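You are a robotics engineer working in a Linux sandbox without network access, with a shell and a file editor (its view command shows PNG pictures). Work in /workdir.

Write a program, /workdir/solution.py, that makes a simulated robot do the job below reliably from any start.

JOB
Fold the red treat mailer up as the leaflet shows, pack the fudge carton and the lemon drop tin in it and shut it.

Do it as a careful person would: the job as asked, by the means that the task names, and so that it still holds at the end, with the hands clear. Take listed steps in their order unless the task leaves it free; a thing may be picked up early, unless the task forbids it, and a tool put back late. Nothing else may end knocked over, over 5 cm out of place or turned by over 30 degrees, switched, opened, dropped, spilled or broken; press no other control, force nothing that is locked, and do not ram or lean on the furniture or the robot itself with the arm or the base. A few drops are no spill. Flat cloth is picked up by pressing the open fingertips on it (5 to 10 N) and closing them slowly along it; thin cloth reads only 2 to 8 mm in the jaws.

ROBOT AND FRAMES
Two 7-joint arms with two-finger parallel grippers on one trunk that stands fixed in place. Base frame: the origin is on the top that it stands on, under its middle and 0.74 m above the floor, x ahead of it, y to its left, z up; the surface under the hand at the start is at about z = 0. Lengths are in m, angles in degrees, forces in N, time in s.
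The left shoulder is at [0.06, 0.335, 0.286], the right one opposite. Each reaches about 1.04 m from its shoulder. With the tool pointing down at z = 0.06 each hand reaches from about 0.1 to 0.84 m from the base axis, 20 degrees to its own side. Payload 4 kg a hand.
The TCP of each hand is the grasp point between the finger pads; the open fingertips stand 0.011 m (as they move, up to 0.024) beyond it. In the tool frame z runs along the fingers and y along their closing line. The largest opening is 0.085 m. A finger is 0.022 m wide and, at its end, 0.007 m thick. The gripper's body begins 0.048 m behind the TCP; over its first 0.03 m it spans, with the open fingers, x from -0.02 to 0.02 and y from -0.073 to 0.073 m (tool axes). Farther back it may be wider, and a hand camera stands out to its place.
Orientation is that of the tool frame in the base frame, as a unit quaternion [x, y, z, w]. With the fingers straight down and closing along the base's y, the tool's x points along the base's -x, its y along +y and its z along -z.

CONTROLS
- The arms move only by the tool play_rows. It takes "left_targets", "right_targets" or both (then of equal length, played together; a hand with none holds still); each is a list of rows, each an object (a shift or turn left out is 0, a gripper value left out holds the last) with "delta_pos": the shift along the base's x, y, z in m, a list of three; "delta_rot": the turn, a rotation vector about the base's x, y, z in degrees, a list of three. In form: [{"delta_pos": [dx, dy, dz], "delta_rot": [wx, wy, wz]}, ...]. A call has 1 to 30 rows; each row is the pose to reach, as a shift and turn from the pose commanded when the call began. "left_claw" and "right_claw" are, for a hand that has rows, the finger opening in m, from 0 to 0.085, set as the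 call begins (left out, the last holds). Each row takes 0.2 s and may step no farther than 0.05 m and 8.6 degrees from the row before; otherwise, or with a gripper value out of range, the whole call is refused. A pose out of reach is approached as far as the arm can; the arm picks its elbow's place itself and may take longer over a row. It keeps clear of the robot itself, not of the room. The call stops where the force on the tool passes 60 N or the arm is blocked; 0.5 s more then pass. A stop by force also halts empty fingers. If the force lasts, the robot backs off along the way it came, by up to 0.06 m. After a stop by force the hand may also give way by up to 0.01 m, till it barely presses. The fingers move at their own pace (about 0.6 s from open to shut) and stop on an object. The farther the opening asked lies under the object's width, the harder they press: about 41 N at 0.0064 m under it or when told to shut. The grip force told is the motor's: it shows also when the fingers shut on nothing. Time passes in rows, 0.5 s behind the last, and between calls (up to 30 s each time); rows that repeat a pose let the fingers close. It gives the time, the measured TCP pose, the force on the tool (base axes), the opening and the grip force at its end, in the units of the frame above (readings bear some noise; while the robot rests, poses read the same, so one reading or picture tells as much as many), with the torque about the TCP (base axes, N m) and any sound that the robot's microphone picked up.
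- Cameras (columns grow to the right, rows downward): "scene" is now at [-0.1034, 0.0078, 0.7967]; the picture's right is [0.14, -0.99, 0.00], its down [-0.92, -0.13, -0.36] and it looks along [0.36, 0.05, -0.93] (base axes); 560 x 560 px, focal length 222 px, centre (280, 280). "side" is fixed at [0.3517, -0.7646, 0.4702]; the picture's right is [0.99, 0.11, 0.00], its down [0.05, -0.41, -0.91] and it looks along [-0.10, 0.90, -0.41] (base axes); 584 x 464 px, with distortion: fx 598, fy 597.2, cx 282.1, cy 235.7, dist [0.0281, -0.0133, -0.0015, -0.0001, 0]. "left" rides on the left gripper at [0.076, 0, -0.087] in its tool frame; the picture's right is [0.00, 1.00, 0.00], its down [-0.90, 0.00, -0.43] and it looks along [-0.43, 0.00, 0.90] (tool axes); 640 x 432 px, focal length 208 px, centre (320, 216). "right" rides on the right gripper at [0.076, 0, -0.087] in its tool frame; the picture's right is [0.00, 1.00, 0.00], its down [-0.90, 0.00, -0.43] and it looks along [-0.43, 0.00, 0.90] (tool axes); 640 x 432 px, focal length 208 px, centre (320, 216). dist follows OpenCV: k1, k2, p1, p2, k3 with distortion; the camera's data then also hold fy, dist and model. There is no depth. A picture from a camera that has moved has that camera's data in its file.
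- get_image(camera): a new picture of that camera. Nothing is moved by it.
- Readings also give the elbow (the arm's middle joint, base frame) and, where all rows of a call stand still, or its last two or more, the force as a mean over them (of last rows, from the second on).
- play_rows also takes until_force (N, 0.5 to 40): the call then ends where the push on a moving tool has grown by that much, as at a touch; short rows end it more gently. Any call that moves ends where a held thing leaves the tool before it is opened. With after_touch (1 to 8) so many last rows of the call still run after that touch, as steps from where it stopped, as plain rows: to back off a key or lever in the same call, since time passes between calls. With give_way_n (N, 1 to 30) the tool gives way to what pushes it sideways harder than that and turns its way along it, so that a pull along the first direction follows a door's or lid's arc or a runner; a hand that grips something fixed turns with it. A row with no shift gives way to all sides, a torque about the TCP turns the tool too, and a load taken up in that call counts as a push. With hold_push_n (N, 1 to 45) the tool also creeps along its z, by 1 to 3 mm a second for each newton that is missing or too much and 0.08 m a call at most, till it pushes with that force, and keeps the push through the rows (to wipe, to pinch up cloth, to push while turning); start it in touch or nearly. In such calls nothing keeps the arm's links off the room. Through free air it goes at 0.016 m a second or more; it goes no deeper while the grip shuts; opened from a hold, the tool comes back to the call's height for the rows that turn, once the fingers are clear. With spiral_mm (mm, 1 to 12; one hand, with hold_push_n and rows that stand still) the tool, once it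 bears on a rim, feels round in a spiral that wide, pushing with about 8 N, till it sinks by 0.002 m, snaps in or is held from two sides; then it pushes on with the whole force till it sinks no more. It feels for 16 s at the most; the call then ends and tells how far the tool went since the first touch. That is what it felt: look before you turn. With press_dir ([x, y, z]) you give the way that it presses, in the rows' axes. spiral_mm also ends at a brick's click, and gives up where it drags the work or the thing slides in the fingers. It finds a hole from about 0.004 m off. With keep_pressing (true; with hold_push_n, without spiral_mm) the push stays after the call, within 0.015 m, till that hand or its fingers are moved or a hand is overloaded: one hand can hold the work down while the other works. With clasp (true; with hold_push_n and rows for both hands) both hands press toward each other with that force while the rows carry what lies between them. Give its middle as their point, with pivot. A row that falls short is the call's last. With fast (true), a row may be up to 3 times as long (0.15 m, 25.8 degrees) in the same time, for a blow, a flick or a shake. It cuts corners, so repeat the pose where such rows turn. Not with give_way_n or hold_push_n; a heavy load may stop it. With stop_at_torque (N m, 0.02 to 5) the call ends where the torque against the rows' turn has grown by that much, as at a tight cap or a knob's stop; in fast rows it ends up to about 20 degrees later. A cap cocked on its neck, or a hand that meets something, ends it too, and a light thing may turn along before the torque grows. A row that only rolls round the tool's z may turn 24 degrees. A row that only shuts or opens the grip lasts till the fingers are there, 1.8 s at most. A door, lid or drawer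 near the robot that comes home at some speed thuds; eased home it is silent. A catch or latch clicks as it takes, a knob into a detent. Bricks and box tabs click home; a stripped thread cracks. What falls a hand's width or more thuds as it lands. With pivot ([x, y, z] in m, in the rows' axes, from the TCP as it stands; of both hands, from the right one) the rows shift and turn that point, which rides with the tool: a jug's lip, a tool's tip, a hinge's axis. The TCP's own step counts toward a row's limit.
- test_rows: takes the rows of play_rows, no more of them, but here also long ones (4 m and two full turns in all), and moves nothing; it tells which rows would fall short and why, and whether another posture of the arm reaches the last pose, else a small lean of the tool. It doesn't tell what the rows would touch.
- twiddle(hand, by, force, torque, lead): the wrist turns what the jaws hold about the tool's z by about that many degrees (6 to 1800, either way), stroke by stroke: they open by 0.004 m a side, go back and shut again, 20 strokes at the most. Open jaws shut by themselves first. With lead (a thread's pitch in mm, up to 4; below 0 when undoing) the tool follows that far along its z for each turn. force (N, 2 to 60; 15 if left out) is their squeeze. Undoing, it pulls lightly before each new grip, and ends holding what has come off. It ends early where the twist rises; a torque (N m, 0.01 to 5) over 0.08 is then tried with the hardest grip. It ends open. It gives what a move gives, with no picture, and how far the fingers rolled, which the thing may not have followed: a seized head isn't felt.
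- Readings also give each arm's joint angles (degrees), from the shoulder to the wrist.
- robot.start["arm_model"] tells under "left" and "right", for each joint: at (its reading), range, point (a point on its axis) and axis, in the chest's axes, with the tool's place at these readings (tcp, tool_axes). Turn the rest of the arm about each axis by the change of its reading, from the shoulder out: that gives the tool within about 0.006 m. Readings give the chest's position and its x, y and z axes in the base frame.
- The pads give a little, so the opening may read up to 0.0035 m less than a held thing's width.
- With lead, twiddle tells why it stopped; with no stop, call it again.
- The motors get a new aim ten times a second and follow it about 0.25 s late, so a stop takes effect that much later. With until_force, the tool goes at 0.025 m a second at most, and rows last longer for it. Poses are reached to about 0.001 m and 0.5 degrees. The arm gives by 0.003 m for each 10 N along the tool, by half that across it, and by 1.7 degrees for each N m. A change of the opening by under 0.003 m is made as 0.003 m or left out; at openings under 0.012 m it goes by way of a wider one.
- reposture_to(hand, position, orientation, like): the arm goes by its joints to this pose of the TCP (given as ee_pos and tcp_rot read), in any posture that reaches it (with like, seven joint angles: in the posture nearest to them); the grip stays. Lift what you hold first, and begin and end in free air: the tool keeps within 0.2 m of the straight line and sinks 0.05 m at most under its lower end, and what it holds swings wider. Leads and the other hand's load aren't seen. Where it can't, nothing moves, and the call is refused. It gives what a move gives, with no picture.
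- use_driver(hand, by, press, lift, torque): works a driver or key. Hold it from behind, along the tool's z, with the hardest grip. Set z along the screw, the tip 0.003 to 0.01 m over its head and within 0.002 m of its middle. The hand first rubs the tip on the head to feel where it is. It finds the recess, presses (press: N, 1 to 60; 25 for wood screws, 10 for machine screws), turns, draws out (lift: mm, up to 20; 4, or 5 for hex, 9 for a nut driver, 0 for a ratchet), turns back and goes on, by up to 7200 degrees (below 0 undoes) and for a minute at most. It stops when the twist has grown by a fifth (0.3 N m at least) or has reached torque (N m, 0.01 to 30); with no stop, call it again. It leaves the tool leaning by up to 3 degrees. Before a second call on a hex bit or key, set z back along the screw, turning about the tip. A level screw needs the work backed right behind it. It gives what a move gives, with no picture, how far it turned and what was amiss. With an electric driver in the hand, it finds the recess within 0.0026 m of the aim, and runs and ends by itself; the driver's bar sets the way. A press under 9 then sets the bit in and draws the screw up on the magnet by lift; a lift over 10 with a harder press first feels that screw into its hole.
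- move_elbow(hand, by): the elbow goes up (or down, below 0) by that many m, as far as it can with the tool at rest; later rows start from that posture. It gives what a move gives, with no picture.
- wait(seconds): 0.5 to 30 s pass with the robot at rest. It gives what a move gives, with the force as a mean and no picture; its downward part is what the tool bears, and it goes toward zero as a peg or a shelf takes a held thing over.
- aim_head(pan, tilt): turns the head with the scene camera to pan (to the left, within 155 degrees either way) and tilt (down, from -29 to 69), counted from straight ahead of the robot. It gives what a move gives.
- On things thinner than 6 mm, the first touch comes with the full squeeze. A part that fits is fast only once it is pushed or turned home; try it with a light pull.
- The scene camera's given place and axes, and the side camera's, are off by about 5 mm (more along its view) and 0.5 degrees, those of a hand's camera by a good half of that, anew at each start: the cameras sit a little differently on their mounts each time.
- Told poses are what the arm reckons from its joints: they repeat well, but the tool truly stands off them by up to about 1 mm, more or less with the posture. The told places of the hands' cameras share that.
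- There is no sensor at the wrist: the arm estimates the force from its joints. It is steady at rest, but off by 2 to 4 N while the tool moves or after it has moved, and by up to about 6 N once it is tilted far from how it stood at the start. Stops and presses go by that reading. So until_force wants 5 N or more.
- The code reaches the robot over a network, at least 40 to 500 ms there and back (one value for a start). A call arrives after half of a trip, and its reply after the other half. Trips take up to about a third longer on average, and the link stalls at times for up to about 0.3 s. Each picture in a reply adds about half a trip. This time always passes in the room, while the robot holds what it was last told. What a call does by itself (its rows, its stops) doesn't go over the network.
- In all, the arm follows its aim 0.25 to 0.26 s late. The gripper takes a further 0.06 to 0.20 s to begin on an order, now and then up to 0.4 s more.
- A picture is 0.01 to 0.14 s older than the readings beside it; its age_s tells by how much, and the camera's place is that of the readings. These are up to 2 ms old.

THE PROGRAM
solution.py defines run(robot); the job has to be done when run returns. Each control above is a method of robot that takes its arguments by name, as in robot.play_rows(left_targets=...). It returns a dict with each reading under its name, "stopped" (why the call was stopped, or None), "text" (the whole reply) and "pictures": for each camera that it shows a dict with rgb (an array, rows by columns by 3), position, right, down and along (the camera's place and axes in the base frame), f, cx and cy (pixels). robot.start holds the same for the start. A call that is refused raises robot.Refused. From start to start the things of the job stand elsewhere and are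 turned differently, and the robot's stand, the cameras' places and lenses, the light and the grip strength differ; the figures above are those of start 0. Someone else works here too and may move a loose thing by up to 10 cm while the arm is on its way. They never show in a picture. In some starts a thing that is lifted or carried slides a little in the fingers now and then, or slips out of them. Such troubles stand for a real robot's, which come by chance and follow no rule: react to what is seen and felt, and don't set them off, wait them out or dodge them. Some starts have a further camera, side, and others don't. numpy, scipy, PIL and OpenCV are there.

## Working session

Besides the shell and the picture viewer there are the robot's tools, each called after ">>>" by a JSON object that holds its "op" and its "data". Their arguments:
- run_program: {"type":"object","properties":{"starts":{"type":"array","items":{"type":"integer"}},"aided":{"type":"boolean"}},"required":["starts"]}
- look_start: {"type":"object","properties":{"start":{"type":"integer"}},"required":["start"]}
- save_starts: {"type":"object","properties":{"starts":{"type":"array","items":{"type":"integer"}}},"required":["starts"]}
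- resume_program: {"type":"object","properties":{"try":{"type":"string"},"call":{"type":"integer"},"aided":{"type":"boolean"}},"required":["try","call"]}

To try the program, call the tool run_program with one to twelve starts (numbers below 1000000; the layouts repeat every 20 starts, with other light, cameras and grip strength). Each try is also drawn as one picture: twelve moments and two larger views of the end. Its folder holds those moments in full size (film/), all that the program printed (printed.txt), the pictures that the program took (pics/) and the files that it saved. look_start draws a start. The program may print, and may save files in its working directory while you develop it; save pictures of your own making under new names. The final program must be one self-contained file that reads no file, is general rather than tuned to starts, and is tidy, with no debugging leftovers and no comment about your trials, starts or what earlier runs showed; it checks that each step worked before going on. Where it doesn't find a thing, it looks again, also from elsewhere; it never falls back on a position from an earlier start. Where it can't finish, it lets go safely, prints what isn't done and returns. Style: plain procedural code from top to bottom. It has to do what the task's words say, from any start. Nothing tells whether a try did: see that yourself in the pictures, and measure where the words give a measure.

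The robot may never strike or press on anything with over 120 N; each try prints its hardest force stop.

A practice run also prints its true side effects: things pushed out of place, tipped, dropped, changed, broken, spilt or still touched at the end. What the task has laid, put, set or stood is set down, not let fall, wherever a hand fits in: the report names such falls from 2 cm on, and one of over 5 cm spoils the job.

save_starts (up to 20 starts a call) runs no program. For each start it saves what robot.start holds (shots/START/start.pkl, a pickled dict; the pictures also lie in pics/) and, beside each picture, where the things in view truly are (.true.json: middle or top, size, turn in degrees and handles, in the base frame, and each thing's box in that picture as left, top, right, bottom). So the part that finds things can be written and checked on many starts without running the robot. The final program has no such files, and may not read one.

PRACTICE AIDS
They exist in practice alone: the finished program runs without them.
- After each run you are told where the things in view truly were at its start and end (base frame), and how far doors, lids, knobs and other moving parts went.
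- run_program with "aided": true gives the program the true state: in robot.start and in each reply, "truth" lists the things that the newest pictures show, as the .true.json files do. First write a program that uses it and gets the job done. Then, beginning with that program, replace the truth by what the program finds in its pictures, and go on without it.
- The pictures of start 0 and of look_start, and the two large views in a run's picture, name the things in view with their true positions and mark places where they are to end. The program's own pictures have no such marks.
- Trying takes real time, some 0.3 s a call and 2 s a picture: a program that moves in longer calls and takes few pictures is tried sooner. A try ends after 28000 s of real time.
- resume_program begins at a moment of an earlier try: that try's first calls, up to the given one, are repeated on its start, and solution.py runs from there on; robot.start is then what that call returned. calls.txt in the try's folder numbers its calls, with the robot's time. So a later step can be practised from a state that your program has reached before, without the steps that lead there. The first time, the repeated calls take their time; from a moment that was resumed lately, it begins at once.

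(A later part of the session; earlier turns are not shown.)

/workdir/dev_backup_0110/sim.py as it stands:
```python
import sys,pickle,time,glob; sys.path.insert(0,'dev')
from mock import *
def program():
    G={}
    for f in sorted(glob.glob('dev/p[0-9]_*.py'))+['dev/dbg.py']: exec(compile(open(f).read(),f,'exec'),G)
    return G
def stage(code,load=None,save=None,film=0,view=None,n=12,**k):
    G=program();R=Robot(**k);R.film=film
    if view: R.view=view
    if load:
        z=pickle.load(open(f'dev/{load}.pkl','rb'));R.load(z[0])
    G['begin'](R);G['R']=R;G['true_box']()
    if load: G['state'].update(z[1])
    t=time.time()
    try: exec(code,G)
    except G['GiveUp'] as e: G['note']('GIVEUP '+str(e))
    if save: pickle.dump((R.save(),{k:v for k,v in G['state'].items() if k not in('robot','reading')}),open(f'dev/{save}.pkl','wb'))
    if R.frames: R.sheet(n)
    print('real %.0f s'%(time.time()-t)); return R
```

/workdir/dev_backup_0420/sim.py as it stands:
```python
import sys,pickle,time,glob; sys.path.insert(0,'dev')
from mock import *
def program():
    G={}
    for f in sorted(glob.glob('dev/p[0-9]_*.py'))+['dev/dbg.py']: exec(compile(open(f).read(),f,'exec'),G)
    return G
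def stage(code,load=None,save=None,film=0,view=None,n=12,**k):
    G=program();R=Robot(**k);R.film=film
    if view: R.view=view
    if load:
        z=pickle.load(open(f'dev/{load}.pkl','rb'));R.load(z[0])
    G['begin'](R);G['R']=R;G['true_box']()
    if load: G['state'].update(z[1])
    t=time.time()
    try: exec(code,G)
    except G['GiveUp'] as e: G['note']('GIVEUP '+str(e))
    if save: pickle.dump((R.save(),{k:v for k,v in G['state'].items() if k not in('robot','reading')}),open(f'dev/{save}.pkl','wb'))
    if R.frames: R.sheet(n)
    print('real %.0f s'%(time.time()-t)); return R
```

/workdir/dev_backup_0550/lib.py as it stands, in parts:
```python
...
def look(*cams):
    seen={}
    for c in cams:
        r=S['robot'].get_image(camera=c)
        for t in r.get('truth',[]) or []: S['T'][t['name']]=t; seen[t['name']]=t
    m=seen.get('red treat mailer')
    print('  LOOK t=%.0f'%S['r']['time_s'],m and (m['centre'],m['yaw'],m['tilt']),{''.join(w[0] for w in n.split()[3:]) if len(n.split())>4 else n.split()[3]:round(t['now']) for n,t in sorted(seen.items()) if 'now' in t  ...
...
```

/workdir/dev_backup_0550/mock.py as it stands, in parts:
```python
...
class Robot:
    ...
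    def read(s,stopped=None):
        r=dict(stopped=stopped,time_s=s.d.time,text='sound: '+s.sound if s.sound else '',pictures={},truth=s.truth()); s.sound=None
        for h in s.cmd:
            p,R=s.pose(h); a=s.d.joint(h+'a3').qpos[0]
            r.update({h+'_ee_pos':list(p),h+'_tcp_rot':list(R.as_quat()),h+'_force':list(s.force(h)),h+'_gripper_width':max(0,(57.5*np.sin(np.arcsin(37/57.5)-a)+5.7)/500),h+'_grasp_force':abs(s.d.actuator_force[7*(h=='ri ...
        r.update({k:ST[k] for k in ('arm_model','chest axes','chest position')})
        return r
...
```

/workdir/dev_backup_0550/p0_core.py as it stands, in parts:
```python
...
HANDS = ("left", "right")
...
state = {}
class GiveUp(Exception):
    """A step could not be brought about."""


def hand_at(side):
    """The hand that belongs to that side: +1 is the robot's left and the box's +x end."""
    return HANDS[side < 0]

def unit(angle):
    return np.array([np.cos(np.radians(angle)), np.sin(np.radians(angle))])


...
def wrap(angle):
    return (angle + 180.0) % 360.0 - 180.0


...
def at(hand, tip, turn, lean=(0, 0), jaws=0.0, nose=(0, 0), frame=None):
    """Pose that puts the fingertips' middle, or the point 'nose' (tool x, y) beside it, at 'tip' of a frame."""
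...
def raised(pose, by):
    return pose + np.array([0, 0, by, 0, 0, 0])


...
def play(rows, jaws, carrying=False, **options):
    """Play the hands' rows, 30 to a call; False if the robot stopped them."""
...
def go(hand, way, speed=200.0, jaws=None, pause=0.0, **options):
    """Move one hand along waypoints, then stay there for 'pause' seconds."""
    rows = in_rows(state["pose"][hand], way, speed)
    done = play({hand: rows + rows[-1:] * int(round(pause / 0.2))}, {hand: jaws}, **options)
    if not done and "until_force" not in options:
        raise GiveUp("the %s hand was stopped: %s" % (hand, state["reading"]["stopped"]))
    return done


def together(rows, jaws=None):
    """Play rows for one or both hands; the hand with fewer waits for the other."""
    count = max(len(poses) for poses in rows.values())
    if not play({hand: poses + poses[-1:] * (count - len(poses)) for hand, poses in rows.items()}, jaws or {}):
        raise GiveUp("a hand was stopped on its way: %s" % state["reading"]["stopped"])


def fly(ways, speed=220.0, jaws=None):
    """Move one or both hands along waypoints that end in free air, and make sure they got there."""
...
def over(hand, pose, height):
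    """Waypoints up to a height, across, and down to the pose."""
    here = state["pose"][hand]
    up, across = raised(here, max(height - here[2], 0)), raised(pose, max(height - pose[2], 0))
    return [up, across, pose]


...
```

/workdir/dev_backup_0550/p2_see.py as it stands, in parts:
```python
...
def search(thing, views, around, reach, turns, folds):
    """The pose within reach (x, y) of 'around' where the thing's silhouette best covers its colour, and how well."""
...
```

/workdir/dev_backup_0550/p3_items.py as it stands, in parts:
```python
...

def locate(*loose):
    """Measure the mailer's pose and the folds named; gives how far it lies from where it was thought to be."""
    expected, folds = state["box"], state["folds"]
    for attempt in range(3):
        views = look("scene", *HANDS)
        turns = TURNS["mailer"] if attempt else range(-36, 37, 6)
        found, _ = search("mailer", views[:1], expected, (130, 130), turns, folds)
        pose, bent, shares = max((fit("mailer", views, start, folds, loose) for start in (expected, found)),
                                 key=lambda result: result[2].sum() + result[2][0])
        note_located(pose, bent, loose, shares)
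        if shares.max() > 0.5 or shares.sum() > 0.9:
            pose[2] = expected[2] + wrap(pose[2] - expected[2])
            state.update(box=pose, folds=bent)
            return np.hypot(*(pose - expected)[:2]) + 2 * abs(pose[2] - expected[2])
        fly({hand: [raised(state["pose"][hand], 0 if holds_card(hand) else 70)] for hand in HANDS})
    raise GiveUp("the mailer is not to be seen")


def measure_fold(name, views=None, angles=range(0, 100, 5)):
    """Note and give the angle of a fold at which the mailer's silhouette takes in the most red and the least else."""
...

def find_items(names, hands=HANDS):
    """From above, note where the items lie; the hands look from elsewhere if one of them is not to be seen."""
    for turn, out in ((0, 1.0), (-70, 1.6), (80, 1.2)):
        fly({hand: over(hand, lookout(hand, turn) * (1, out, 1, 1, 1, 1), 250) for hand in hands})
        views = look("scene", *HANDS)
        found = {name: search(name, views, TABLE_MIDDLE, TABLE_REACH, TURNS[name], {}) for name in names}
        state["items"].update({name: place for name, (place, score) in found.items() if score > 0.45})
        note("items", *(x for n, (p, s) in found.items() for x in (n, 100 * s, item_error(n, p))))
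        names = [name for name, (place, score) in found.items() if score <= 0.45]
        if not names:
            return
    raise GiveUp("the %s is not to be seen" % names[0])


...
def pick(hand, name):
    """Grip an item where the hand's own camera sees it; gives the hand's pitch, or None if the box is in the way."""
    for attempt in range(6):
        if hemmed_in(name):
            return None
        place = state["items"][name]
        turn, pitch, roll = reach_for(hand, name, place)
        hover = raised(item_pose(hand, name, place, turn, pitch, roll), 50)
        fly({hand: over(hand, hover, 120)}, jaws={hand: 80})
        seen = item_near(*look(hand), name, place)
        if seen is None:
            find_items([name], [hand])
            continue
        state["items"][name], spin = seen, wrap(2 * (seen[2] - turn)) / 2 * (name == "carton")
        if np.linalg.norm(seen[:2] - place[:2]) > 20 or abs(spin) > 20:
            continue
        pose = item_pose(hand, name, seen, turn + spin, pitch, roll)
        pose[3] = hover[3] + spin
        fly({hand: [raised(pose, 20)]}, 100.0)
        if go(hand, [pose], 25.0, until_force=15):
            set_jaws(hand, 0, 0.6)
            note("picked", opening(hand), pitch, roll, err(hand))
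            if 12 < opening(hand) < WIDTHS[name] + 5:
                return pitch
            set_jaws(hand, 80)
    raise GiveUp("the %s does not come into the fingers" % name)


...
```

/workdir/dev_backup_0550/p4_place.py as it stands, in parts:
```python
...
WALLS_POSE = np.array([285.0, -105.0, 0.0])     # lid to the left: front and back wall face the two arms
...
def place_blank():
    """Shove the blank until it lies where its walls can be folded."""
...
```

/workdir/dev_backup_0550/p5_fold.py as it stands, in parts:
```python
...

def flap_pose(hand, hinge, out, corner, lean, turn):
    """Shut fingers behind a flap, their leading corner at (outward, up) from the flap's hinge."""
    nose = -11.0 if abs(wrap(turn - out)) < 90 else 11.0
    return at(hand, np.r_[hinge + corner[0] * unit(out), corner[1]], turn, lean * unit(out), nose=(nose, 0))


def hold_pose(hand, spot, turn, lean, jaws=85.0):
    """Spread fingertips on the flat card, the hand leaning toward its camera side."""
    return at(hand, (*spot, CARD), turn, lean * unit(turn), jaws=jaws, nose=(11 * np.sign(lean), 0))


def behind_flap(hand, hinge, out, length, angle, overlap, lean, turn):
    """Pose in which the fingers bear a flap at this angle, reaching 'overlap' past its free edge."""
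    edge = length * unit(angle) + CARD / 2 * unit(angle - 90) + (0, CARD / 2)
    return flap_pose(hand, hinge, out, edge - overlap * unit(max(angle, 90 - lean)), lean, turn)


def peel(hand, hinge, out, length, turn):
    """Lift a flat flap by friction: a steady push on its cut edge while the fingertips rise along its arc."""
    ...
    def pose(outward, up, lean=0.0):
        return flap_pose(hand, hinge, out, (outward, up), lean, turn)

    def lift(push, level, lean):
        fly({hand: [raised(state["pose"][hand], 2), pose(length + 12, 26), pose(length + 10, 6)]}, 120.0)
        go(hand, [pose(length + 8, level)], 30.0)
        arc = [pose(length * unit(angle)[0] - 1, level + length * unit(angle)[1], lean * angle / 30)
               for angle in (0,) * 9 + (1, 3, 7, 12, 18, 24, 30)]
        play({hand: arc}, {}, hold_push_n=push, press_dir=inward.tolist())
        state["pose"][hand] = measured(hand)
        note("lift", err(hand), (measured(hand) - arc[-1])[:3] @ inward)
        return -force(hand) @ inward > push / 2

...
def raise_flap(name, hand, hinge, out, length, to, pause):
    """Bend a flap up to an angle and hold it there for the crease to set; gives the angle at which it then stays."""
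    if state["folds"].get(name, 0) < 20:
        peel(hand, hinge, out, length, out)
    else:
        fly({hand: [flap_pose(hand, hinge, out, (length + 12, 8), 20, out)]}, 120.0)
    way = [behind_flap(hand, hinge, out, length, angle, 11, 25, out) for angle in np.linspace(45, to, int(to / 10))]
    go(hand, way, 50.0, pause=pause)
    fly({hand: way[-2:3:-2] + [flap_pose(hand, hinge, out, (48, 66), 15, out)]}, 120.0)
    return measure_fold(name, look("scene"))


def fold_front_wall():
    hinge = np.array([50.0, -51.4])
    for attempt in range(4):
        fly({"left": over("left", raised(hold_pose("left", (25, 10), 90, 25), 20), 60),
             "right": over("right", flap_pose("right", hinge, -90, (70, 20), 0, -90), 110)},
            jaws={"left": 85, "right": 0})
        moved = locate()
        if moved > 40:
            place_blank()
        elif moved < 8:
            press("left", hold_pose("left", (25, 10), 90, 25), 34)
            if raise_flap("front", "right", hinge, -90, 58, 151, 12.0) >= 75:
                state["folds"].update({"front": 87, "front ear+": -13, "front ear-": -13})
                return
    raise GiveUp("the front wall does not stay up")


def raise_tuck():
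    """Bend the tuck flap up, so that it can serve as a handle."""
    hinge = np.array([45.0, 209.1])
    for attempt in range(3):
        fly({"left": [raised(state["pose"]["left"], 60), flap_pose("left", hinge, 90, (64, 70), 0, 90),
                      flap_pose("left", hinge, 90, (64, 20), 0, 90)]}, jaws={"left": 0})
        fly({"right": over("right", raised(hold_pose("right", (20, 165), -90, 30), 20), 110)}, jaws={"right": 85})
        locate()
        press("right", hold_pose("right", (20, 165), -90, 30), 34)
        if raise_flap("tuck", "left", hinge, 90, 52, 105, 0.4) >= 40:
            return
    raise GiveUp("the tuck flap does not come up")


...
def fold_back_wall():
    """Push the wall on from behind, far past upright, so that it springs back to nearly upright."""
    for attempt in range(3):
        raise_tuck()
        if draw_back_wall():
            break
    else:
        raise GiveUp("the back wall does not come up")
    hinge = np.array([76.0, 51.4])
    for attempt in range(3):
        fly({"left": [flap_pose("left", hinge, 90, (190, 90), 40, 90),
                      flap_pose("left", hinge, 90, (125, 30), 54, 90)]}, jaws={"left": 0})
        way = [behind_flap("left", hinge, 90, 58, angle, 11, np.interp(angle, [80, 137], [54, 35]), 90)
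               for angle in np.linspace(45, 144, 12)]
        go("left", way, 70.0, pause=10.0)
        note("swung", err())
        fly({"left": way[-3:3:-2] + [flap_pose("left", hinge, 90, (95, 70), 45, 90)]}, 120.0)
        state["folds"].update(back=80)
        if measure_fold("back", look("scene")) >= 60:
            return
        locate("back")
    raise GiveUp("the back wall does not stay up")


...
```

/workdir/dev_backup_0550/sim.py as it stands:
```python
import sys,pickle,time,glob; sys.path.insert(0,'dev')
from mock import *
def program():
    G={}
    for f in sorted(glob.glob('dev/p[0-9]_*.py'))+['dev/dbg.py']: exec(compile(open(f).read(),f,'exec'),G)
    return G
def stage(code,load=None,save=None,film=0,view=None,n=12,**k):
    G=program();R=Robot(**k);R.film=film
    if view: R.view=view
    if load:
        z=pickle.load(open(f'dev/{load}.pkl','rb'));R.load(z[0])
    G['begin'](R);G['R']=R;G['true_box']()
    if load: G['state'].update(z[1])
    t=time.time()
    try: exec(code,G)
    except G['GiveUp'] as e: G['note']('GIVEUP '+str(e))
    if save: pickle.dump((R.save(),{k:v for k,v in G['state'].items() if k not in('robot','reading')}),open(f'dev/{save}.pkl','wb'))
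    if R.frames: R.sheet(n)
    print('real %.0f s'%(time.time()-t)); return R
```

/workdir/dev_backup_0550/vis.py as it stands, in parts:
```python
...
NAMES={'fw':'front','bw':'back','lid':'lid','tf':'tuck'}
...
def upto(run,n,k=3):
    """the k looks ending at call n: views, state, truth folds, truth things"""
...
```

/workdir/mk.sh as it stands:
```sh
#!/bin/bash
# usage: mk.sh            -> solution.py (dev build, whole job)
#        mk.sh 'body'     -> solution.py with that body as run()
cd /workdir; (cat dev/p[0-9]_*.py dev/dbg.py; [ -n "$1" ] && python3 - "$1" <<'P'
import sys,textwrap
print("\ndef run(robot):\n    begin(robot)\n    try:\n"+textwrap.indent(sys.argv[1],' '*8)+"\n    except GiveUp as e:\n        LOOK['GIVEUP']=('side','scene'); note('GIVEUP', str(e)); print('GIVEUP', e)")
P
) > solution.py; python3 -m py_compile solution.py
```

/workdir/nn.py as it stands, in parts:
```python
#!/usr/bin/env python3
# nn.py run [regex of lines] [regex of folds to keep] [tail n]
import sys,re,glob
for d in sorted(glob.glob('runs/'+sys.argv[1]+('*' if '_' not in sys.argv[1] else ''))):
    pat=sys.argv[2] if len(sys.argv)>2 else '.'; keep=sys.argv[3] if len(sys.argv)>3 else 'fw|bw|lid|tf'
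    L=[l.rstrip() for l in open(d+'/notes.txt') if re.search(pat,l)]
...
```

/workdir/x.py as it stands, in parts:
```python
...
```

```bash
cd /workdir && grep -h -B1 ' lift ' runs/0[5-8]*/notes.txt | grep '>' | cut -c1-100 | sed 's/#[0-9]*//' | sort | uniq -c | head; ls runs | tail -70 | tr '\n' ' '; cat t.py t16.py; head -c 300 runs/083_start303/looks.jsonl; ls runs/083_start303/pics | head -20 | tr '\n' ' '
```

```text
     14      >  SHORT left 5 
     10      >  SHORT left 6 
      5      >  SHORT left 7 
      5      >  SHORT right 4 
     17      >  SHORT right 5 
      6      >  SHORT right 6 
      1      >  SHORT right 7 
      1      >  stopped in row 3 (left hand): the held thing left the tool; the commanded pose i 
069_start2 069_start7 070_start0 070_start13 070_start22 070_start38 070_start5 070_start9 071_start38 072_start38 073_start38 074_start38 075_start101 075_start103 075_start104 075_start106 075_start108 075_start110 075_start111 075_start112 076_start112 077_start102 077_start107 077_start114 077_start115 077_start116 077_start117 077_start118 077_start119 078_start119 079_start119 080_start200 080_start201 080_start203 080_start204 080_start205 080_start206 080_start208 080_start209 080_start210 080_start213 081_start202 081_start207 081_start211 081_start212 081_start214 081_start215 081_start216 081_start217 081_start218 081_start219 082_start303 082_start314 083_start303 083_start314 084_start303 085_start303 086_start303 087_start400 087_start421 087_start442 087_start463 087_start484 087_start505 087_start526 087_start547 087_start568 087_start589 088_start505 089_start505 # mock harness glue (do not overwrite; scratch scripts go to x.py)
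import sys,json,glob; sys.path.insert(0,'dev')
from sim import *
def layout(k):
    T={}
    for f in glob.glob(f'shots/{k}/**/*.true.json',recursive=True):
        for t in json.load(open(f))['things']: T[t['name']]=t
    p=lambda n:(1000*T[n]['centre'][0],1000*T[n]['centre'][1],T[n]['yaw'])
    return dict(box=p('red treat mailer'),items=(p('fudge carton'),p('lemon drop tin')[:2]))
import sys; sys.path.insert(0,'dev')
from vis import *
R=[]
for run,n in (('067_start10',158),('067_start18',106)):
    v,F,T=upto(run,n);print(state['folds'],F)
    R.append(show(v,state['box'],state['folds']))
Image.fromarray(np.vstack(R)).save('v.png')
{"n": 4, "tag": "", "items": {}, "camera": "left", "truth": [{"name": "red treat mailer", "centre": [0.322, 0.154, 0.002], "size": [0.186, 0.103, 0.003], "yaw": 83.0, "tilt": 0, "foot_top_z": [0.0, 0.003]}, {"name": "fudge carton", "centre": [0.222, -0.066, 0.009], "size": [0.095, 0.042, 0.018], "ya000_left.json 000_left.png 000_right.json 000_right.png 000_scene.json 000_scene.png 000_side.json 000_side.png 005_left.json 005_left.png 006_right.json 006_right.png 009_scene.json 009_scene.png 010_left.json 010_left.png 011_right.json 011_right.png 013_scene.json 013_scene.png 
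```

```bash
cd /workdir && cat t13.py t14.py | head -60
```

```text
import sys; sys.path.insert(0,'dev')
from vis import *
rng=np.random.default_rng(0)
def plan(box,sh):
    state['shift']=sh;o=[]
    for i in range(8):
        off=box-WALLS_POSE-sh
        if np.hypot(*off[:2])<12 and abs(wrap(off[2]))<4: return o
        try: way,g=best_cage(blank_way(box))
        except GiveUp: return o+['FAIL',box]
        box=way[-1]+rng.normal(size=3)*(2,2,1);o.append((len(way),*[g[h][2] for h in HANDS if g[h][2]!=(9,9)]))
    return o+['LONG']
B=[tp(truth(*glob.glob(f'shots/{k}/pics/*.png')),'mailer') for k in range(20)]
for k in range(20): print(k,B[k],plan(B[k],np.array([30.,60,0])*(k==18)))
bad=0;n=0
for k in range(20):
  for j in range(int(sys.argv[1])):
    a=rng.uniform(0,360);b=B[k]+np.r_[rng.uniform(30,100)*unit(a),rng.normal()*10]
    o=turned(np.vstack([p[1] for p in PANELS.values()]),b[2])+b[:2]
    if np.linalg.norm(o[:,None]-ROBOT_FEET[[0,2,3]],axis=2).min()<50: continue
    r=plan(b,np.array([30.,60,0])*(k==18));n+=1
    if any(isinstance(x,str) for x in r): print(k,b,r);bad+=1
print(bad,n)
import sys,re; sys.path.insert(0,'dev')
from vis import *
def scores(name,views,angles,mode):
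    shapes=[sheets("mailer",state["box"],{**state["folds"],name:a}) for a in angles];out=[]
    for view in views:
        size=np.linalg.norm(view["place"]-np.r_[state["box"][:2],0])/view["f"]
        c=colour_map("mailer",view);b=view["rgb"].max(2)
        red={0:c-0.4,1:(c>.8)-.5,2:(c>.99)-.5}[mode]*size**2
        out.append([np.sum(red*silhouette(red.shape,[project(view,f) for f in faces(view,s)])) for s in shapes])
    out=np.array(out);return out-out.min(1,keepdims=True)
for d in sorted(glob.glob('runs/'+sys.argv[1]+'*')):
    run=d[5:]
    if not os.path.exists(d+'/notes.txt'): continue
    for l in open(d+'/notes.txt'):
        m=re.search(r'#(\d+) FOLD (\w+)~',l)
        if not m or not re.fullmatch(sys.argv[2],m[2]): continue
        try: v,F,T=upto(run,int(m[1]))
        except AssertionError: continue
        name=NAMES[m[2]];A=(-10,5,85) if 'ear' in name else range(0,100,5);s=''
        for mode in (0,1,2):
            S=scores(name,v,A,mode);s+=' | %3d %s'%(A[S.sum(0).argmax()],[A[i] for i in S.argmax(1)]) if len(A)>3 else ' | %s'%S.astype(int).tolist()
        print(run[:3],run[9:],m[1],m[2],F.get(name),s)
```

```bash
cd /workdir && sed -n 1,40p dev/vis.py | cut -c1-220; cat > x.py <<'E'
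import sys,re,collections; sys.path.insert(0,'dev')
from vis import *
S=collections.defaultdict(list)
for d in sorted(glob.glob('runs/0[678]*')):
    run=d[5:]
    if not os.path.exists(d+'/notes.txt') or int(run[:3])<66: continue
    for l in open(d+'/notes.txt'):
        m=re.search(r'#(\d+) FOLD (fw|tf|bw)~(\d+)',l)
        if not m: continue
        try: v,F,T=upto(run,int(m[1]))
        except Exception as e: continue
        state['folds'][NAMES[m[2]]]=int(m[3])
        v=[x for x in v if x['camera']=='scene'][-1:]
        found,s=search('mailer',v,state['box'],(130,130),range(-36,37,6),state['folds'])
        off=found-state['box']
        S[m[2]+('+' if int(m[3])>55 and m[2]=='bw' else '')].append(np.hypot(*off[:2])+2*abs(off[2]))
for k,v in S.items(): print(k,len(v),np.round(sorted(v)))
E
python3 x.py
```

```text
import sys,glob,json,time,os; sys.path.insert(0,'dev')
import numpy as np,cv2
from ortho import load
from PIL import Image
G={}
for f in sorted(glob.glob('dev/p[0-9]_*.py')): exec(compile(open(f).read(),f,'exec'),G)
globals().update(G)
def reset(): state['mounts']={c:np.zeros(6) for c in('scene','left','right')}
def V(f):
    v=as_view(f[:-4].split('_')[-1],load(f));v['file']=f;return v
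def truth(*fs):
    T={}
    for f in fs:
        g=f[:-4]+'.true.json'
        if os.path.exists(g):
            for t in json.load(open(g))['things']: T[t['name']]=t
    return T
def tp(T,n):
    t=T[{'mailer':'red treat mailer','carton':'fudge carton','tin':'lemon drop tin'}[n]];return np.array([1000*t['centre'][0],1000*t['centre'][1],t['yaw']])
def draw(v,thing,pose,folds,zoom=2):
    im=cv2.resize(v['rgb'].astype(np.uint8),None,fx=zoom,fy=zoom,interpolation=cv2.INTER_CUBIC)
    sh=sheets(thing,pose,folds);O=[project(v,p) for p in faces(v,sh)];P=np.vstack(O)
    for o in O: cv2.polylines(im,[np.round(16*((o+.5)*zoom-.5)).astype(np.int32)],True,(0,255,255),1,16,4)
    f,n,a,_=edges(thing,v,sh,2.5)
    for p,m in zip(P[f],(P[f]*n).sum(1)-a): cv2.circle(im,tuple(np.round((p+.5)*zoom).astype(int)),2,(0,255,0) if abs(m)<1.2 else (255,0,255),-1)
    return im
np.set_printoptions(precision=1,suppress=True,linewidth=200)
reset()
NAMES={'fw':'front','bw':'back','lid':'lid','tf':'tuck'}
for a,m in(('r','+'),('l','-')): NAMES.update({a+'fe':'front ear'+m,a+'be':'back ear'+m,a+'lw':'wing'+m,a+'ow':'outer'+m,a+'wt':'top'+m,a+'iw':'inner'+m})
_S={"front wall": "fw", "back wall": "bw", "lid": "lid", "tuck flap": "tf"}
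def checkpoints(run):
    L=[json.loads(l) for l in open(f'runs/{run}/looks.jsonl')];P=sorted(f for f in glob.glob(f'runs/{run}/pics/*.png') if '/000_' not in f)
    assert len(L)==len(P),(len(L),len(P))
    out=[];last=None
    for l,f in zip(L,P):
        assert f.endswith(l['camera']+'.png')
        if l['tag']!=last or l['camera']=='scene': out.append(dict(tag=l['tag'],files=[],T={},F={},box=np.array(l['box']),folds=l['folds'],mounts=l['mounts']))
        last=l['tag'];c=out[-1];c['files'].append(f)
        for t in l['truth'] or []:
bw+ 29 [0. 0. 0. 0. 0. 0. 0. 0. 0. 0. 2. 2. 2. 2. 2. 2. 2. 2. 2. 2. 2. 2. 2. 4. 4. 4. 4. 6. 7.]
fw 30 [0. 0. 0. 0. 0. 0. 0. 0. 0. 0. 0. 0. 0. 0. 0. 0. 0. 2. 2. 2. 2. 2. 2. 2. 2. 2. 2. 4. 5. 5.]
tf 31 [ 0.  0.  0.  0.  0.  0.  0.  0.  0.  0.  0.  0.  2.  2.  2.  2.  2.  2.  2.  2.  2.  2.  2.  2.  2.  4.  4.  5.  5. 34. 34.]
bw 12 [2. 2. 2. 2. 2. 2. 4. 4. 4. 4. 5. 6.]
```

```bash
cd /workdir && grep -h 'FOLD tf' runs/0[678]*/notes.txt | sed 's/ \(fw\|[lr]fe\)=[-0-9]*//g' | cut -c1-90 | awk '{print $4,$7,$8,$9,$12,$13}' | paste - - - ; grep -c 'FOLD tf' runs/0[678]*/notes.txt | grep -v ':[01]$'
```

```text
tf~55 -1.7 1.0 -1.1 tf=54 	tf~55 -1.6 2.1 -0.6 tf=54 	tf~55 2.8 -1.0 0.4 tf=54 
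tf~50 0.1 -1.6 -0.1 tf=52 	tf~55 -0.8 1.2 0.2 tf=54 	tf~20 0.3 0.2 -0.6 tf=53 
tf~20 1.0 1.8 -0.3 tf=55 	tf~20 1.5 1.0 -0.2 tf=57 	tf~55 -0.1 0.9 0.2 tf=54 
tf~55 -0.7 1.1 0.1 tf=53 	tf~50 -1.0 -1.0 -0.2 tf=52 	tf~55 1.9 1.2 0.3 tf=55 
tf~55 0.4 -0.0 0.0 tf=53 	tf~55 1.3 1.3 0.3 tf=54 	tf~50 -1.6 1.0 0.1 tf=53 
tf~55 0.5 -0.1 -0.6 tf=53 	tf~50 0.2 0.7 -0.0 tf=54 	tf~55 -0.7 1.0 0.4 tf=54 
tf~55 -1.5 -0.1 -0.8 tf=53 	tf~50 1.7 0.7 0.3 tf=54 	tf~55 1.3 0.4 0.7 tf=54 
tf~55 0.2 -1.1 -0.6 tf=53 	tf~55 1.0 0.7 0.5 tf=56 	tf~55 0.1 0.9 -0.4 tf=54 
tf~55 0.6 0.3 -0.4 tf=54 	tf~55 0.0 0.2 0.1 tf=54 	tf~55 -0.2 -0.6 0.4 tf=54 
tf~50 -1.9 0.6 -0.8 tf=54 	tf~50 1.2 -0.5 1.0 tf=54 	tf~55 -1.7 -0.1 -0.6 tf=53 
tf~55 1.1 -0.9 0.8 tf=53 	tf~55 -1.2 1.4 -0.3 tf=54 	
runs/067_start18/notes.txt:3
```

```bash
cd /workdir && python3 - <<'E'
import re
def sub(f,a,b):
    s=open(f).read(); assert s.count(a)==1,(f,a,s.count(a)); open(f,'w').write(s.replace(a,b))
sub('dev/p0_core.py','''    """A step could not be brought about."""
''','''    """A step could not be brought about."""


class Stopped(GiveUp):
    """The robot stopped a move before its end."""
''')
sub('dev/p0_core.py','''        raise GiveUp("the %s hand was stopped: %s" % (hand, state["reading"]["stopped"]))
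    return done''','''        raise Stopped("the %s hand was stopped: %s" % (hand, state["reading"]["stopped"]))
    return done''')
sub('dev/p0_core.py','''def together(rows, jaws=None):''','''def together(rows, jaws=None, **options):''')
sub('dev/p0_core.py','''    if not play({hand: poses + poses[-1:] * (count - len(poses)) for hand, poses in rows.items()}, jaws or {}):
        raise GiveUp("a hand was stopped on its way: %s" % state["reading"]["stopped"])''',
'''    rows = {hand: poses + poses[-1:] * (count - len(poses)) for hand, poses in rows.items()}
    if not play(rows, jaws or {}, **options):
        raise Stopped("a hand was stopped on its way: %s" % state["reading"]["stopped"])''')
sub('dev/p3_items.py','''        raise GiveUp("the %s hand was stopped: %s"''','''        raise Stopped("the %s hand was stopped: %s"''')
sub('dev/p3_items.py','''def locate(*loose):''','''def apart(pose, other):
    """How far two poses of the mailer differ, a turn counting by what it moves the mailer's ends."""
    return np.hypot(*(pose - other)[:2]) + 2 * abs(wrap(pose[2] - other[2]))


def locate(*loose):''')
sub('dev/p3_items.py','''            return np.hypot(*(pose - expected)[:2]) + 2 * abs(pose[2] - expected[2])''','''            return apart(pose, expected)''')
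sub('dev/p3_items.py','''def find_items(names, hands=HANDS):''','''def check_fold(name):
    """Measure a fold from the head, and once more if the mailer turns out to have slid under the holding hand."""
    views = look("scene")
    measure_fold(name, views)
    found, _ = search("mailer", views, state["box"], (130, 130), range(-36, 37, 6), state["folds"])
    if apart(found, state["box"]) > 10:
        locate(name)
        measure_fold(name, look("scene"))
    return state["folds"][name]


def find_items(names, hands=HANDS):''')
sub('dev/p5_fold.py','''        play({hand: arc}, {}, hold_push_n=push, press_dir=inward.tolist())''','''        together({hand: arc}, hold_push_n=push, press_dir=inward.tolist())''')
sub('dev/p5_fold.py','''    if state["folds"].get(name, 0) < 20:
        peel(hand, hinge, out, length, out)
    else:
        fly({hand: [flap_pose(hand, hinge, out, (length + 12, 8), 20, out)]}, 120.0)
    way = [behind_flap(hand, hinge, out, length, angle, 11, 25, out) for angle in np.linspace(45, to, int(to / 10))]
    go(hand, way, 50.0, pause=pause)
    fly({hand: way[-2:3:-2] + [flap_pose(hand, hinge, out, (48, 66), 15, out)]}, 120.0)
    return measure_fold(name, look("scene"))
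''','''    way = [behind_flap(hand, hinge, out, length, angle, 11, 25, out) for angle in np.linspace(45, to, int(to / 10))]
    try:
        if state["folds"].get(name, 0) < 20 or measure_fold(name) < 20:
            peel(hand, hinge, out, length, out)
        else:
            fly({hand: [flap_pose(hand, hinge, out, (length + 12, 8), 20, out)]}, 120.0)
        go(hand, way, 50.0, pause=pause)
    except Stopped:
        # The stop has also taken the holding hand's push off, so the blank has to be pinned anew.
        fly({hand: [flap_pose(hand, hinge, out, (length + 12, 26), 0, out)]}, 120.0)
        return 0
    fly({hand: way[-2:3:-2] + [flap_pose(hand, hinge, out, (48, 66), 15, out)]}, 120.0)
    return check_fold(name)
''')
sub('dev/p5_fold.py','''    for attempt in range(4):
        fly({"left": over("left", raised(hold_pose("left", (25, 10), 90, 25), 20), 60),''','''    for attempt in range(6):
        fly({"left": over("left", raised(hold_pose("left", (25, 10), 90, 25), 20), 60),''')
sub('dev/p5_fold.py','''        if moved > 40:
            place_blank()''','''        if apart(state["box"], WALLS_POSE + state["shift"]) > 45:
            place_blank()''')
sub('dev/p5_fold.py','''        if measure_fold("back", look("scene")) >= 60:''','''        if check_fold("back") >= 60:''')
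sub('dev/p5_fold.py','''    hinge = np.array([45.0, 209.1])
    for attempt in range(3):''','''    hinge = np.array([45.0, 209.1])
    for attempt in range(4):''')
E
grep -n 'def peel' -A3 dev/p5_fold.py; grep -n 'peel(' dev/*.py
```

```text
22:def peel(hand, hinge, out, length, turn):
23-    """Lift a flat flap by friction: a steady push on its cut edge while the fingertips rise along its arc."""
24-    inward = np.r_[-unit(out + state["box"][2]), 0.0]
25-
dev/p5_fold.py:22:def peel(hand, hinge, out, length, turn):
dev/p5_fold.py:51:            peel(hand, hinge, out, length, out)
```

```bash
cd /workdir && grep -n 'flap_pose\|behind_flap' dev/p*.py | cut -c1-170; python3 - <<'E'
import re
def sub(f,a,b,n=1):
    s=open(f).read(); assert s.count(a)==n,(f,a,s.count(a)); open(f,'w').write(s.replace(a,b))
f='dev/p5_fold.py'
sub(f,'''        go(hand, way, 50.0, pause=pause)
    except Stopped:
        # The stop has also taken the holding hand's push off, so the blank has to be pinned anew.
        fly({hand: [flap_pose(hand, hinge, out, (length + 12, 26), 0, out)]}, 120.0)
        return 0
    fly({hand: way[-2:3:-2] + [flap_pose(hand, hinge, out, (48, 66), 15, out)]}, 120.0)
''','''        go(hand, way, 50.0, pause=pause)
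        away = way[-2:3:-2] + [flap_pose(hand, hinge, out, (48, 66), 15, out)]
    except Stopped:
        # A stop also takes the holding hand's push off: pushing on would only slide the blank.
        away = [flap_pose(hand, hinge, out, (length + 12, 26), 0, out)]
    fly({hand: away}, 120.0)
''')
sub(f,'''def flap_pose(hand, hinge, out, corner, lean, turn):''','''def flap_pose(hand, hinge, out, corner, lean):''')
sub(f,'''    nose = -11.0 if abs(wrap(turn - out)) < 90 else 11.0
    return at(hand, np.r_[hinge + corner[0] * unit(out), corner[1]], turn, lean * unit(out), nose=(nose, 0))''','''    return at(hand, np.r_[hinge + corner[0] * unit(out), corner[1]], out, lean * unit(out), nose=(-11, 0))''')
sub(f,'''def behind_flap(hand, hinge, out, length, angle, overlap, lean, turn):
    """Pose in which the fingers bear a flap at this angle, reaching 'overlap' past its free edge."""''','''def behind_flap(hand, hinge, out, length, angle, lean):
    """Pose in which the fingers bear a flap at this angle, reaching a little past its free edge."""''')
sub(f,'''edge - overlap * unit(max(angle, 90 - lean)), lean, turn)''','''edge - 11 * unit(max(angle, 90 - lean)), lean)''')
sub(f,'def peel(hand, hinge, out, length, turn):','def peel(hand, hinge, out, length):')
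sub(f,'(outward, up), lean, turn)','(outward, up), lean)')
sub(f,'peel(hand, hinge, out, length, out)','peel(hand, hinge, out, length)')
sub(f,'angle, 11, 25, out)','angle, 25)')
sub(f,'(length + 12, 8), 20, out)','(length + 12, 8), 20)')
sub(f,'(48, 66), 15, out)','(48, 66), 15)')
sub(f,'(length + 12, 26), 0, out)','(length + 12, 26), 0)')
sub(f,'(70, 20), 0, -90)','(70, 20), 0)')
sub(f,'(64, 70), 0, 90)','(64, 70), 0)')
sub(f,'(64, 20), 0, 90)','(64, 20), 0)')
sub(f,'''(190, 90), 40, 90),
                      flap_pose("left", hinge, 90, (125, 30), 54, 90)]}, jaws={"left": 0})''','''(190, 90), 40), flap_pose("left", hinge, 90, (125, 30), 54)]},
            jaws={"left": 0})''')
sub(f,'angle, 11, np.interp(angle, [80, 137], [54, 35]), 90)','angle, np.interp(angle, [80, 137], [54, 35]))')
sub(f,'(95, 70), 45, 90)','(95, 70), 45)')
E
sed -n 1,100p dev/p5_fold.py; grep -n 'flap_pose\|behind_flap' dev/p*.py | tail -5 | cut -c1-170
```

```text
dev/p5_fold.py:5:def flap_pose(hand, hinge, out, corner, lean, turn):
dev/p5_fold.py:16:def behind_flap(hand, hinge, out, length, angle, overlap, lean, turn):
dev/p5_fold.py:19:    return flap_pose(hand, hinge, out, edge - overlap * unit(max(angle, 90 - lean)), lean, turn)
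dev/p5_fold.py:27:        return flap_pose(hand, hinge, out, (outward, up), lean, turn)
dev/p5_fold.py:48:    way = [behind_flap(hand, hinge, out, length, angle, 11, 25, out) for angle in np.linspace(45, to, int(to / 10))]
dev/p5_fold.py:53:            fly({hand: [flap_pose(hand, hinge, out, (length + 12, 8), 20, out)]}, 120.0)
dev/p5_fold.py:57:        fly({hand: [flap_pose(hand, hinge, out, (length + 12, 26), 0, out)]}, 120.0)
dev/p5_fold.py:59:    fly({hand: way[-2:3:-2] + [flap_pose(hand, hinge, out, (48, 66), 15, out)]}, 120.0)
dev/p5_fold.py:67:             "right": over("right", flap_pose("right", hinge, -90, (70, 20), 0, -90), 110)},
dev/p5_fold.py:84:        fly({"left": [raised(state["pose"]["left"], 60), flap_pose("left", hinge, 90, (64, 70), 0, 90),
dev/p5_fold.py:85:                      flap_pose("left", hinge, 90, (64, 20), 0, 90)]}, jaws={"left": 0})
dev/p5_fold.py:143:        fly({"left": [flap_pose("left", hinge, 90, (190, 90), 40, 90),
dev/p5_fold.py:144:                      flap_pose("left", hinge, 90, (125, 30), 54, 90)]}, jaws={"left": 0})
dev/p5_fold.py:145:        way = [behind_flap("left", hinge, 90, 58, angle, 11, np.interp(angle, [80, 137], [54, 35]), 90)
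dev/p5_fold.py:149:        fly({"left": way[-3:3:-2] + [flap_pose("left", hinge, 90, (95, 70), 45, 90)]}, 120.0)


# ---------------------------------------------------------------- the front and back wall

def flap_pose(hand, hinge, out, corner, lean):
    """Shut fingers behind a flap, their leading corner at (outward, up) from the flap's hinge."""
    return at(hand, np.r_[hinge + corner[0] * unit(out), corner[1]], out, lean * unit(out), nose=(-11, 0))


def hold_pose(hand, spot, turn, lean, jaws=85.0):
    """Spread fingertips on the flat card, the hand leaning toward its camera side."""
    return at(hand, (*spot, CARD), turn, lean * unit(turn), jaws=jaws, nose=(11 * np.sign(lean), 0))


def behind_flap(hand, hinge, out, length, angle, lean):
    """Pose in which the fingers bear a flap at this angle, reaching a little past its free edge."""
    edge = length * unit(angle) + CARD / 2 * unit(angle - 90) + (0, CARD / 2)
    return flap_pose(hand, hinge, out, edge - 11 * unit(max(angle, 90 - lean)), lean)


def peel(hand, hinge, out, length):
    """Lift a flat flap by friction: a steady push on its cut edge while the fingertips rise along its arc."""
    inward = np.r_[-unit(out + state["box"][2]), 0.0]

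    def pose(outward, up, lean=0.0):
        return flap_pose(hand, hinge, out, (outward, up), lean)

    def lift(push, level, lean):
        fly({hand: [raised(state["pose"][hand], 2), pose(length + 12, 26), pose(length + 10, 6)]}, 120.0)
        go(hand, [pose(length + 8, level)], 30.0)
        arc = [pose(length * unit(angle)[0] - 1, level + length * unit(angle)[1], lean * angle / 30)
               for angle in (0,) * 9 + (1, 3, 7, 12, 18, 24, 30)]
        together({hand: arc}, hold_push_n=push, press_dir=inward.tolist())
        state["pose"][hand] = measured(hand)
        note("lift", err(hand), (measured(hand) - arc[-1])[:3] @ inward)
        return -force(hand) @ inward > push / 2

    for push in (14, 16, 18):
        if lift(push, -0.3, 0):
            break
    # The crease now keeps the flap ajar: take its edge again, higher up on the fingers.
    lift(9, 0.5, 22)


def raise_flap(name, hand, hinge, out, length, to, pause):
    """Bend a flap up to an angle and hold it there for the crease to set; gives the angle at which it then stays."""
    way = [behind_flap(hand, hinge, out, length, angle, 25) for angle in np.linspace(45, to, int(to / 10))]
    try:
        if state["folds"].get(name, 0) < 20 or measure_fold(name) < 20:
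            peel(hand, hinge, out, length)
        else:
            fly({hand: [flap_pose(hand, hinge, out, (length + 12, 8), 20)]}, 120.0)
        go(hand, way, 50.0, pause=pause)
        away = way[-2:3:-2] + [flap_pose(hand, hinge, out, (48, 66), 15)]
    except Stopped:
        # A stop also takes the holding hand's push off: pushing on would only slide the blank.
        away = [flap_pose(hand, hinge, out, (length + 12, 26), 0)]
    fly({hand: away}, 120.0)
    return check_fold(name)


def fold_front_wall():
    hinge = np.array([50.0, -51.4])
    for attempt in range(6):
        fly({"left": over("left", raised(hold_pose("left", (25, 10), 90, 25), 20), 60),
             "right": over("right", flap_pose("right", hinge, -90, (70, 20), 0), 110)},
            jaws={"left": 85, "right": 0})
        moved = locate()
        if apart(state["box"], WALLS_POSE + state["shift"]) > 45:
            place_blank()
        elif moved < 8:
            press("left", hold_pose("left", (25, 10), 90, 25), 34)
            if raise_flap("front", "right", hinge, -90, 58, 151, 12.0) >= 75:
                state["folds"].update({"front": 87, "front ear+": -13, "front ear-": -13})
                return
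    raise GiveUp("the front wall does not stay up")


def raise_tuck():
    """Bend the tuck flap up, so that it can serve as a handle."""
    hinge = np.array([45.0, 209.1])
    for attempt in range(4):
        fly({"left": [raised(state["pose"]["left"], 60), flap_pose("left", hinge, 90, (64, 70), 0),
                      flap_pose("left", hinge, 90, (64, 20), 0)]}, jaws={"left": 0})
        fly({"right": over("right", raised(hold_pose("right", (20, 165), -90, 30), 20), 110)}, jaws={"right": 85})
        locate()
        press("right", hold_pose("right", (20, 165), -90, 30), 34)
        if raise_flap("tuck", "left", hinge, 90, 52, 105, 0.4) >= 40:
            return
    raise GiveUp("the tuck flap does not come up")


def drawing_pose(angle):
    """The left hand on the tuck flap, with back wall and lid in line at this angle to the table."""
    crease = np.array([51.4, CARD / 2]) + np.interp(angle, [0, 30], [157.7, 157.0]) * unit(angle)
    tilt = np.interp(angle, [0, 45, 96], [90, 92, 98])
    y, z = crease + 18.5 * unit(tilt)
    return at("left", (-30, y, z), 0, (0, 90 - tilt))


dev/p5_fold.py:83:        fly({"left": [raised(state["pose"]["left"], 60), flap_pose("left", hinge, 90, (64, 70), 0),
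dev/p5_fold.py:84:                      flap_pose("left", hinge, 90, (64, 20), 0)]}, jaws={"left": 0})
dev/p5_fold.py:142:        fly({"left": [flap_pose("left", hinge, 90, (190, 90), 40), flap_pose("left", hinge, 90, (125, 30), 54)]},
dev/p5_fold.py:144:        way = [behind_flap("left", hinge, 90, 58, angle, np.interp(angle, [80, 137], [54, 35]))
dev/p5_fold.py:148:        fly({"left": way[-3:3:-2] + [flap_pose("left", hinge, 90, (95, 70), 45)]}, 120.0)
```

```bash
cd /workdir && ./mk.sh "recall({'scene': [-0.825, 1.028, 1.044, -0.211, -0.089, 0.011], 'left': [-2.28, 0.266, 1.546, -0.02, -0.197, -0.008], 'right': [-3.13, -2.63, 5.221, 0.024, -0.406, -0.151]}, box=np.array([286.528, -104.389, -0.879]))
ONLY[0]='^(fw|bw|tf)\$'
press('left', hold_pose('left', (25, 10), 90, 25), 34); note('pressed', err())
if raise_flap('front', 'right', np.array([50.0, -51.4]), -90, 58, 151, 12.0) < 75: fold_front_wall()
else: state['folds'].update({'front': 87, 'front ear+': -13, 'front ear-': -13})
watch('front')
press0=press; weak=[1]
def weak_press(hand,pose,n=25.0):
    if weak: weak.pop(); return press0(hand,pose,4)
    return press0(hand,pose,n)
globals().update(press=weak_press)
fold_back_wall(); turn_box(); watch('turned')"
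```

```text
(no output)
```

>>> {"op": "resume_program", "data": {"try": "087_start505", "call": 56, "aided": true}}

```text
start 505: the program ran to its end; ended at 186 s after 69 calls; force stops 0; side effects: none; picture: runs/090_start505/film.png
truly, at the start (base frame, m): red treat mailer middle [0.249, 0.139, 0.002], turned -96.0 degrees; fudge carton middle [0.251, -0.114, 0.009], turned -162.0 degrees; red treat mailer inside top [0.253, 0.138, 0.003], turned -96.0 degrees; lemon drop tin middle [0.362, -0.204, 0.009], turned 10.0 degrees; red treat mailer left lid wing middle [0.418, 0.225, 0.002], turned to 0.0 degrees (shut 90.0, open 0.0); red treat mailer lid middle [0.407, 0.123, 0.002], turned to -0.0 degrees (shut 90.0, open 0.0); red treat mailer tuck flap middle [0.482, 0.115, 0.002], turned to -0.0 degrees (shut 90.0, open 0.0); red treat mailer left back ear middle [0.339, 0.243, 0.002], turned to 0.0 degrees (shut 90.0, open 0.0); red treat mailer back wall middle [0.329, 0.131, 0.002], turned to -0.0 degrees (shut 90.0, open 0.0); red treat mailer right lid wing middle [0.397, 0.02, 0.002], turned to 0.0 degrees (shut 90.0, open 0.0); red treat mailer right back ear middle [0.316, 0.019, 0.002], turned to 0.0 degrees (shut 90.0, open 0.0); mailer leaflet middle [0.699, 0.212, 0.133], turned -91.0 degrees; red treat mailer left outer wall middle [0.261, 0.261, 0.002], turned to -0.0 degrees (shut 90.0, open 0.0); red treat mailer right inner wall middle [0.23, -0.046, 0.002], turned to -0.0 degrees (shut 90.0, open 0.0); red treat mailer left wall top middle [0.264, 0.293, 0.002], turned to -0.0 degrees (shut 90.0, open 0.0); red treat mailer right wall top middle [0.233, -0.015, 0.002], turned to -0.0 degrees (shut 90.0,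 open 0.0)
truly, at the end (base frame, m): red treat mailer middle [0.256, -0.141, 0.002], turned -8.0 degrees; fudge carton middle [0.441, -0.319, 0.009], turned -180.0 degrees; red treat mailer inside top [0.257, -0.137, 0.003], turned -8.0 degrees; lemon drop tin middle [0.337, -0.32, 0.009], turned -10.0 degrees; red treat mailer tuck flap middle [0.289, 0.081, 0.022], turned to 54.4 degrees (shut 90.0, open 0.0); red treat mailer front wall middle [0.249, -0.194, 0.03], turned to 86.2 degrees (shut 90.0, open 0.0); red treat mailer right front ear middle [0.359, -0.214, 0.029], turned to -11.5 degrees (shut 90.0, open 0.0); red treat mailer back wall middle [0.268, -0.061, 0.002], turned to -0.0 degrees (shut 90.0, open 0.0); red treat mailer right outer wall middle [0.377, -0.159, 0.002], turned to 0.0 degrees (shut 90.0, open 0.0); red treat mailer right back ear middle [0.379, -0.079, 0.002], turned to 0.2 degrees (shut 90.0, open 0.0); red treat mailer lid middle [0.279, 0.017, 0.002], turned to 0.0 degrees (shut 90.0, open 0.0); red treat mailer right wall top middle [0.409, -0.163, 0.002], turned to 0.1 degrees (shut 90.0, open 0.0); red treat mailer right lid wing middle [0.381, 0.002, 0.002], turned to 0.3 degrees (shut 90.0, open 0.0); red treat mailer right inner wall middle [0.441, -0.168, 0.002], turned to 0.0 degrees (shut 90.0, open 0.0); red treat mailer left front ear middle [0.137, -0.182, 0.029], turned to -11.5 degrees (shut 90.0, open 0.0); red treat mailer left outer wall middle [0.135, -0.123, 0.002], turned to 0.0 degrees (shut 90.0, open 0.0)
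truly, parts that move: red treat mailer left lid wing turns from 90 (shut) to 0 (open) degrees: 0 at the start, 0 to 0.2 on the way, 0.2 at the end; red treat mailer lid turns from 90 (shut) to 0 (open) degrees: -0 at the start, -0 to -0 on the way, 0 at the end; red treat mailer tuck flap turns from 90 (shut) to 0 (open) degrees: -0 at the start, -0 to 107.7 on the way, 54.4 at the end; red treat mailer left back ear turns from 90 (shut) to 0 (open) degrees: 0 at the start, 0 to 0.2 on the way, 0.2 at the end; red treat mailer back wall turns from 90 (shut) to 0 (open) degrees: -0 at the start, -0.1 to -0 on the way, -0 at the end; red treat mailer right lid wing turns from 90 (shut) to 0 (open) degrees: 0 at the start, 0 to 0.3 on the way, 0.3 at the end; red treat mailer right back ear turns from 90 (shut) to 0 (open) degrees: 0 at the start, 0 to 0.2 on the way, 0.2 at the end; red treat mailer left outer wall turns from 90 (shut) to 0 (open) degrees: -0 at the start, -0 to -0 on the way, 0 at the end
GIVEUP the right hand does not get to its place
```

```bash
cd /workdir && python3 nn.py 090
```

```text
== 090_start505
74 #2 pressed L d[1.2 -1.4 14.6] z16.6 F[-4 9 28] R d[0.1 0 0.2] z44.2 F[-1 1 0]
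80 #5 lift R d[0 0 0] z52.2 F[-1 -10 0] -0.0
> #6 SHORT right 5
87 #9 lift R d[0 0 0] z46.3 F[-1 -5 -2] 6.8
106 #15 FOLD fw~90 | off 0.5 1.4 -0.1 fw=87
106 #18 @front | off 0.5 1.4 -0.1 fw=87
112 #23 LOC [73 25 49] moved [-1.1 1 -0.3] | off 0.5 0.4 0.2 fw=87
120 #27 lift L d[0 0 0] z50.4 F[0 0 0] 30.4
127 #30 lift L d[0 0 0] z49.8 F[0 1 0] 44.7
133 #33 lift L d[0 0 0] z49.3 F[1 7 -2] 52.3
141 #37 lift L d[0 0 0] z43.8 F[-1 2 -3] 43.0
146 #40 FOLD tf~85 | off -27.7 -37.2 -6.8 fw=86
> WRONG tuck
146 #43 LOC [60 32 19] moved [-28.7 -38 -7.1] tf~84 | off 0.9 1.0 0.3 fw=86
146 #44 FOLD tf~0 | off 0.9 1.0 0.3 fw=86
151 #49 LOC [69 23 53] moved [0.1 -0.3 -0.1] | off 0.8 1.3 0.4 fw=86
159 #54 lift L d[0 0 0] z49.6 F[2 12 0] -2.5
> #55 SHORT left 6
166 #58 lift L d[0 0 0] z44.0 F[-2 8 -2] 3.2
> #60 SHORT left 4
171 #62 FOLD tf~55 | off 0.8 1.3 0.4 fw=86 tf=54
> #65 SHORT right 83
> #66 SHORT right 67
> #67 SHORT right 60
186 #69 GIVEUP the right hand does not get to its place | off -0.0 0.1 0.4 fw=86 tf=54
```

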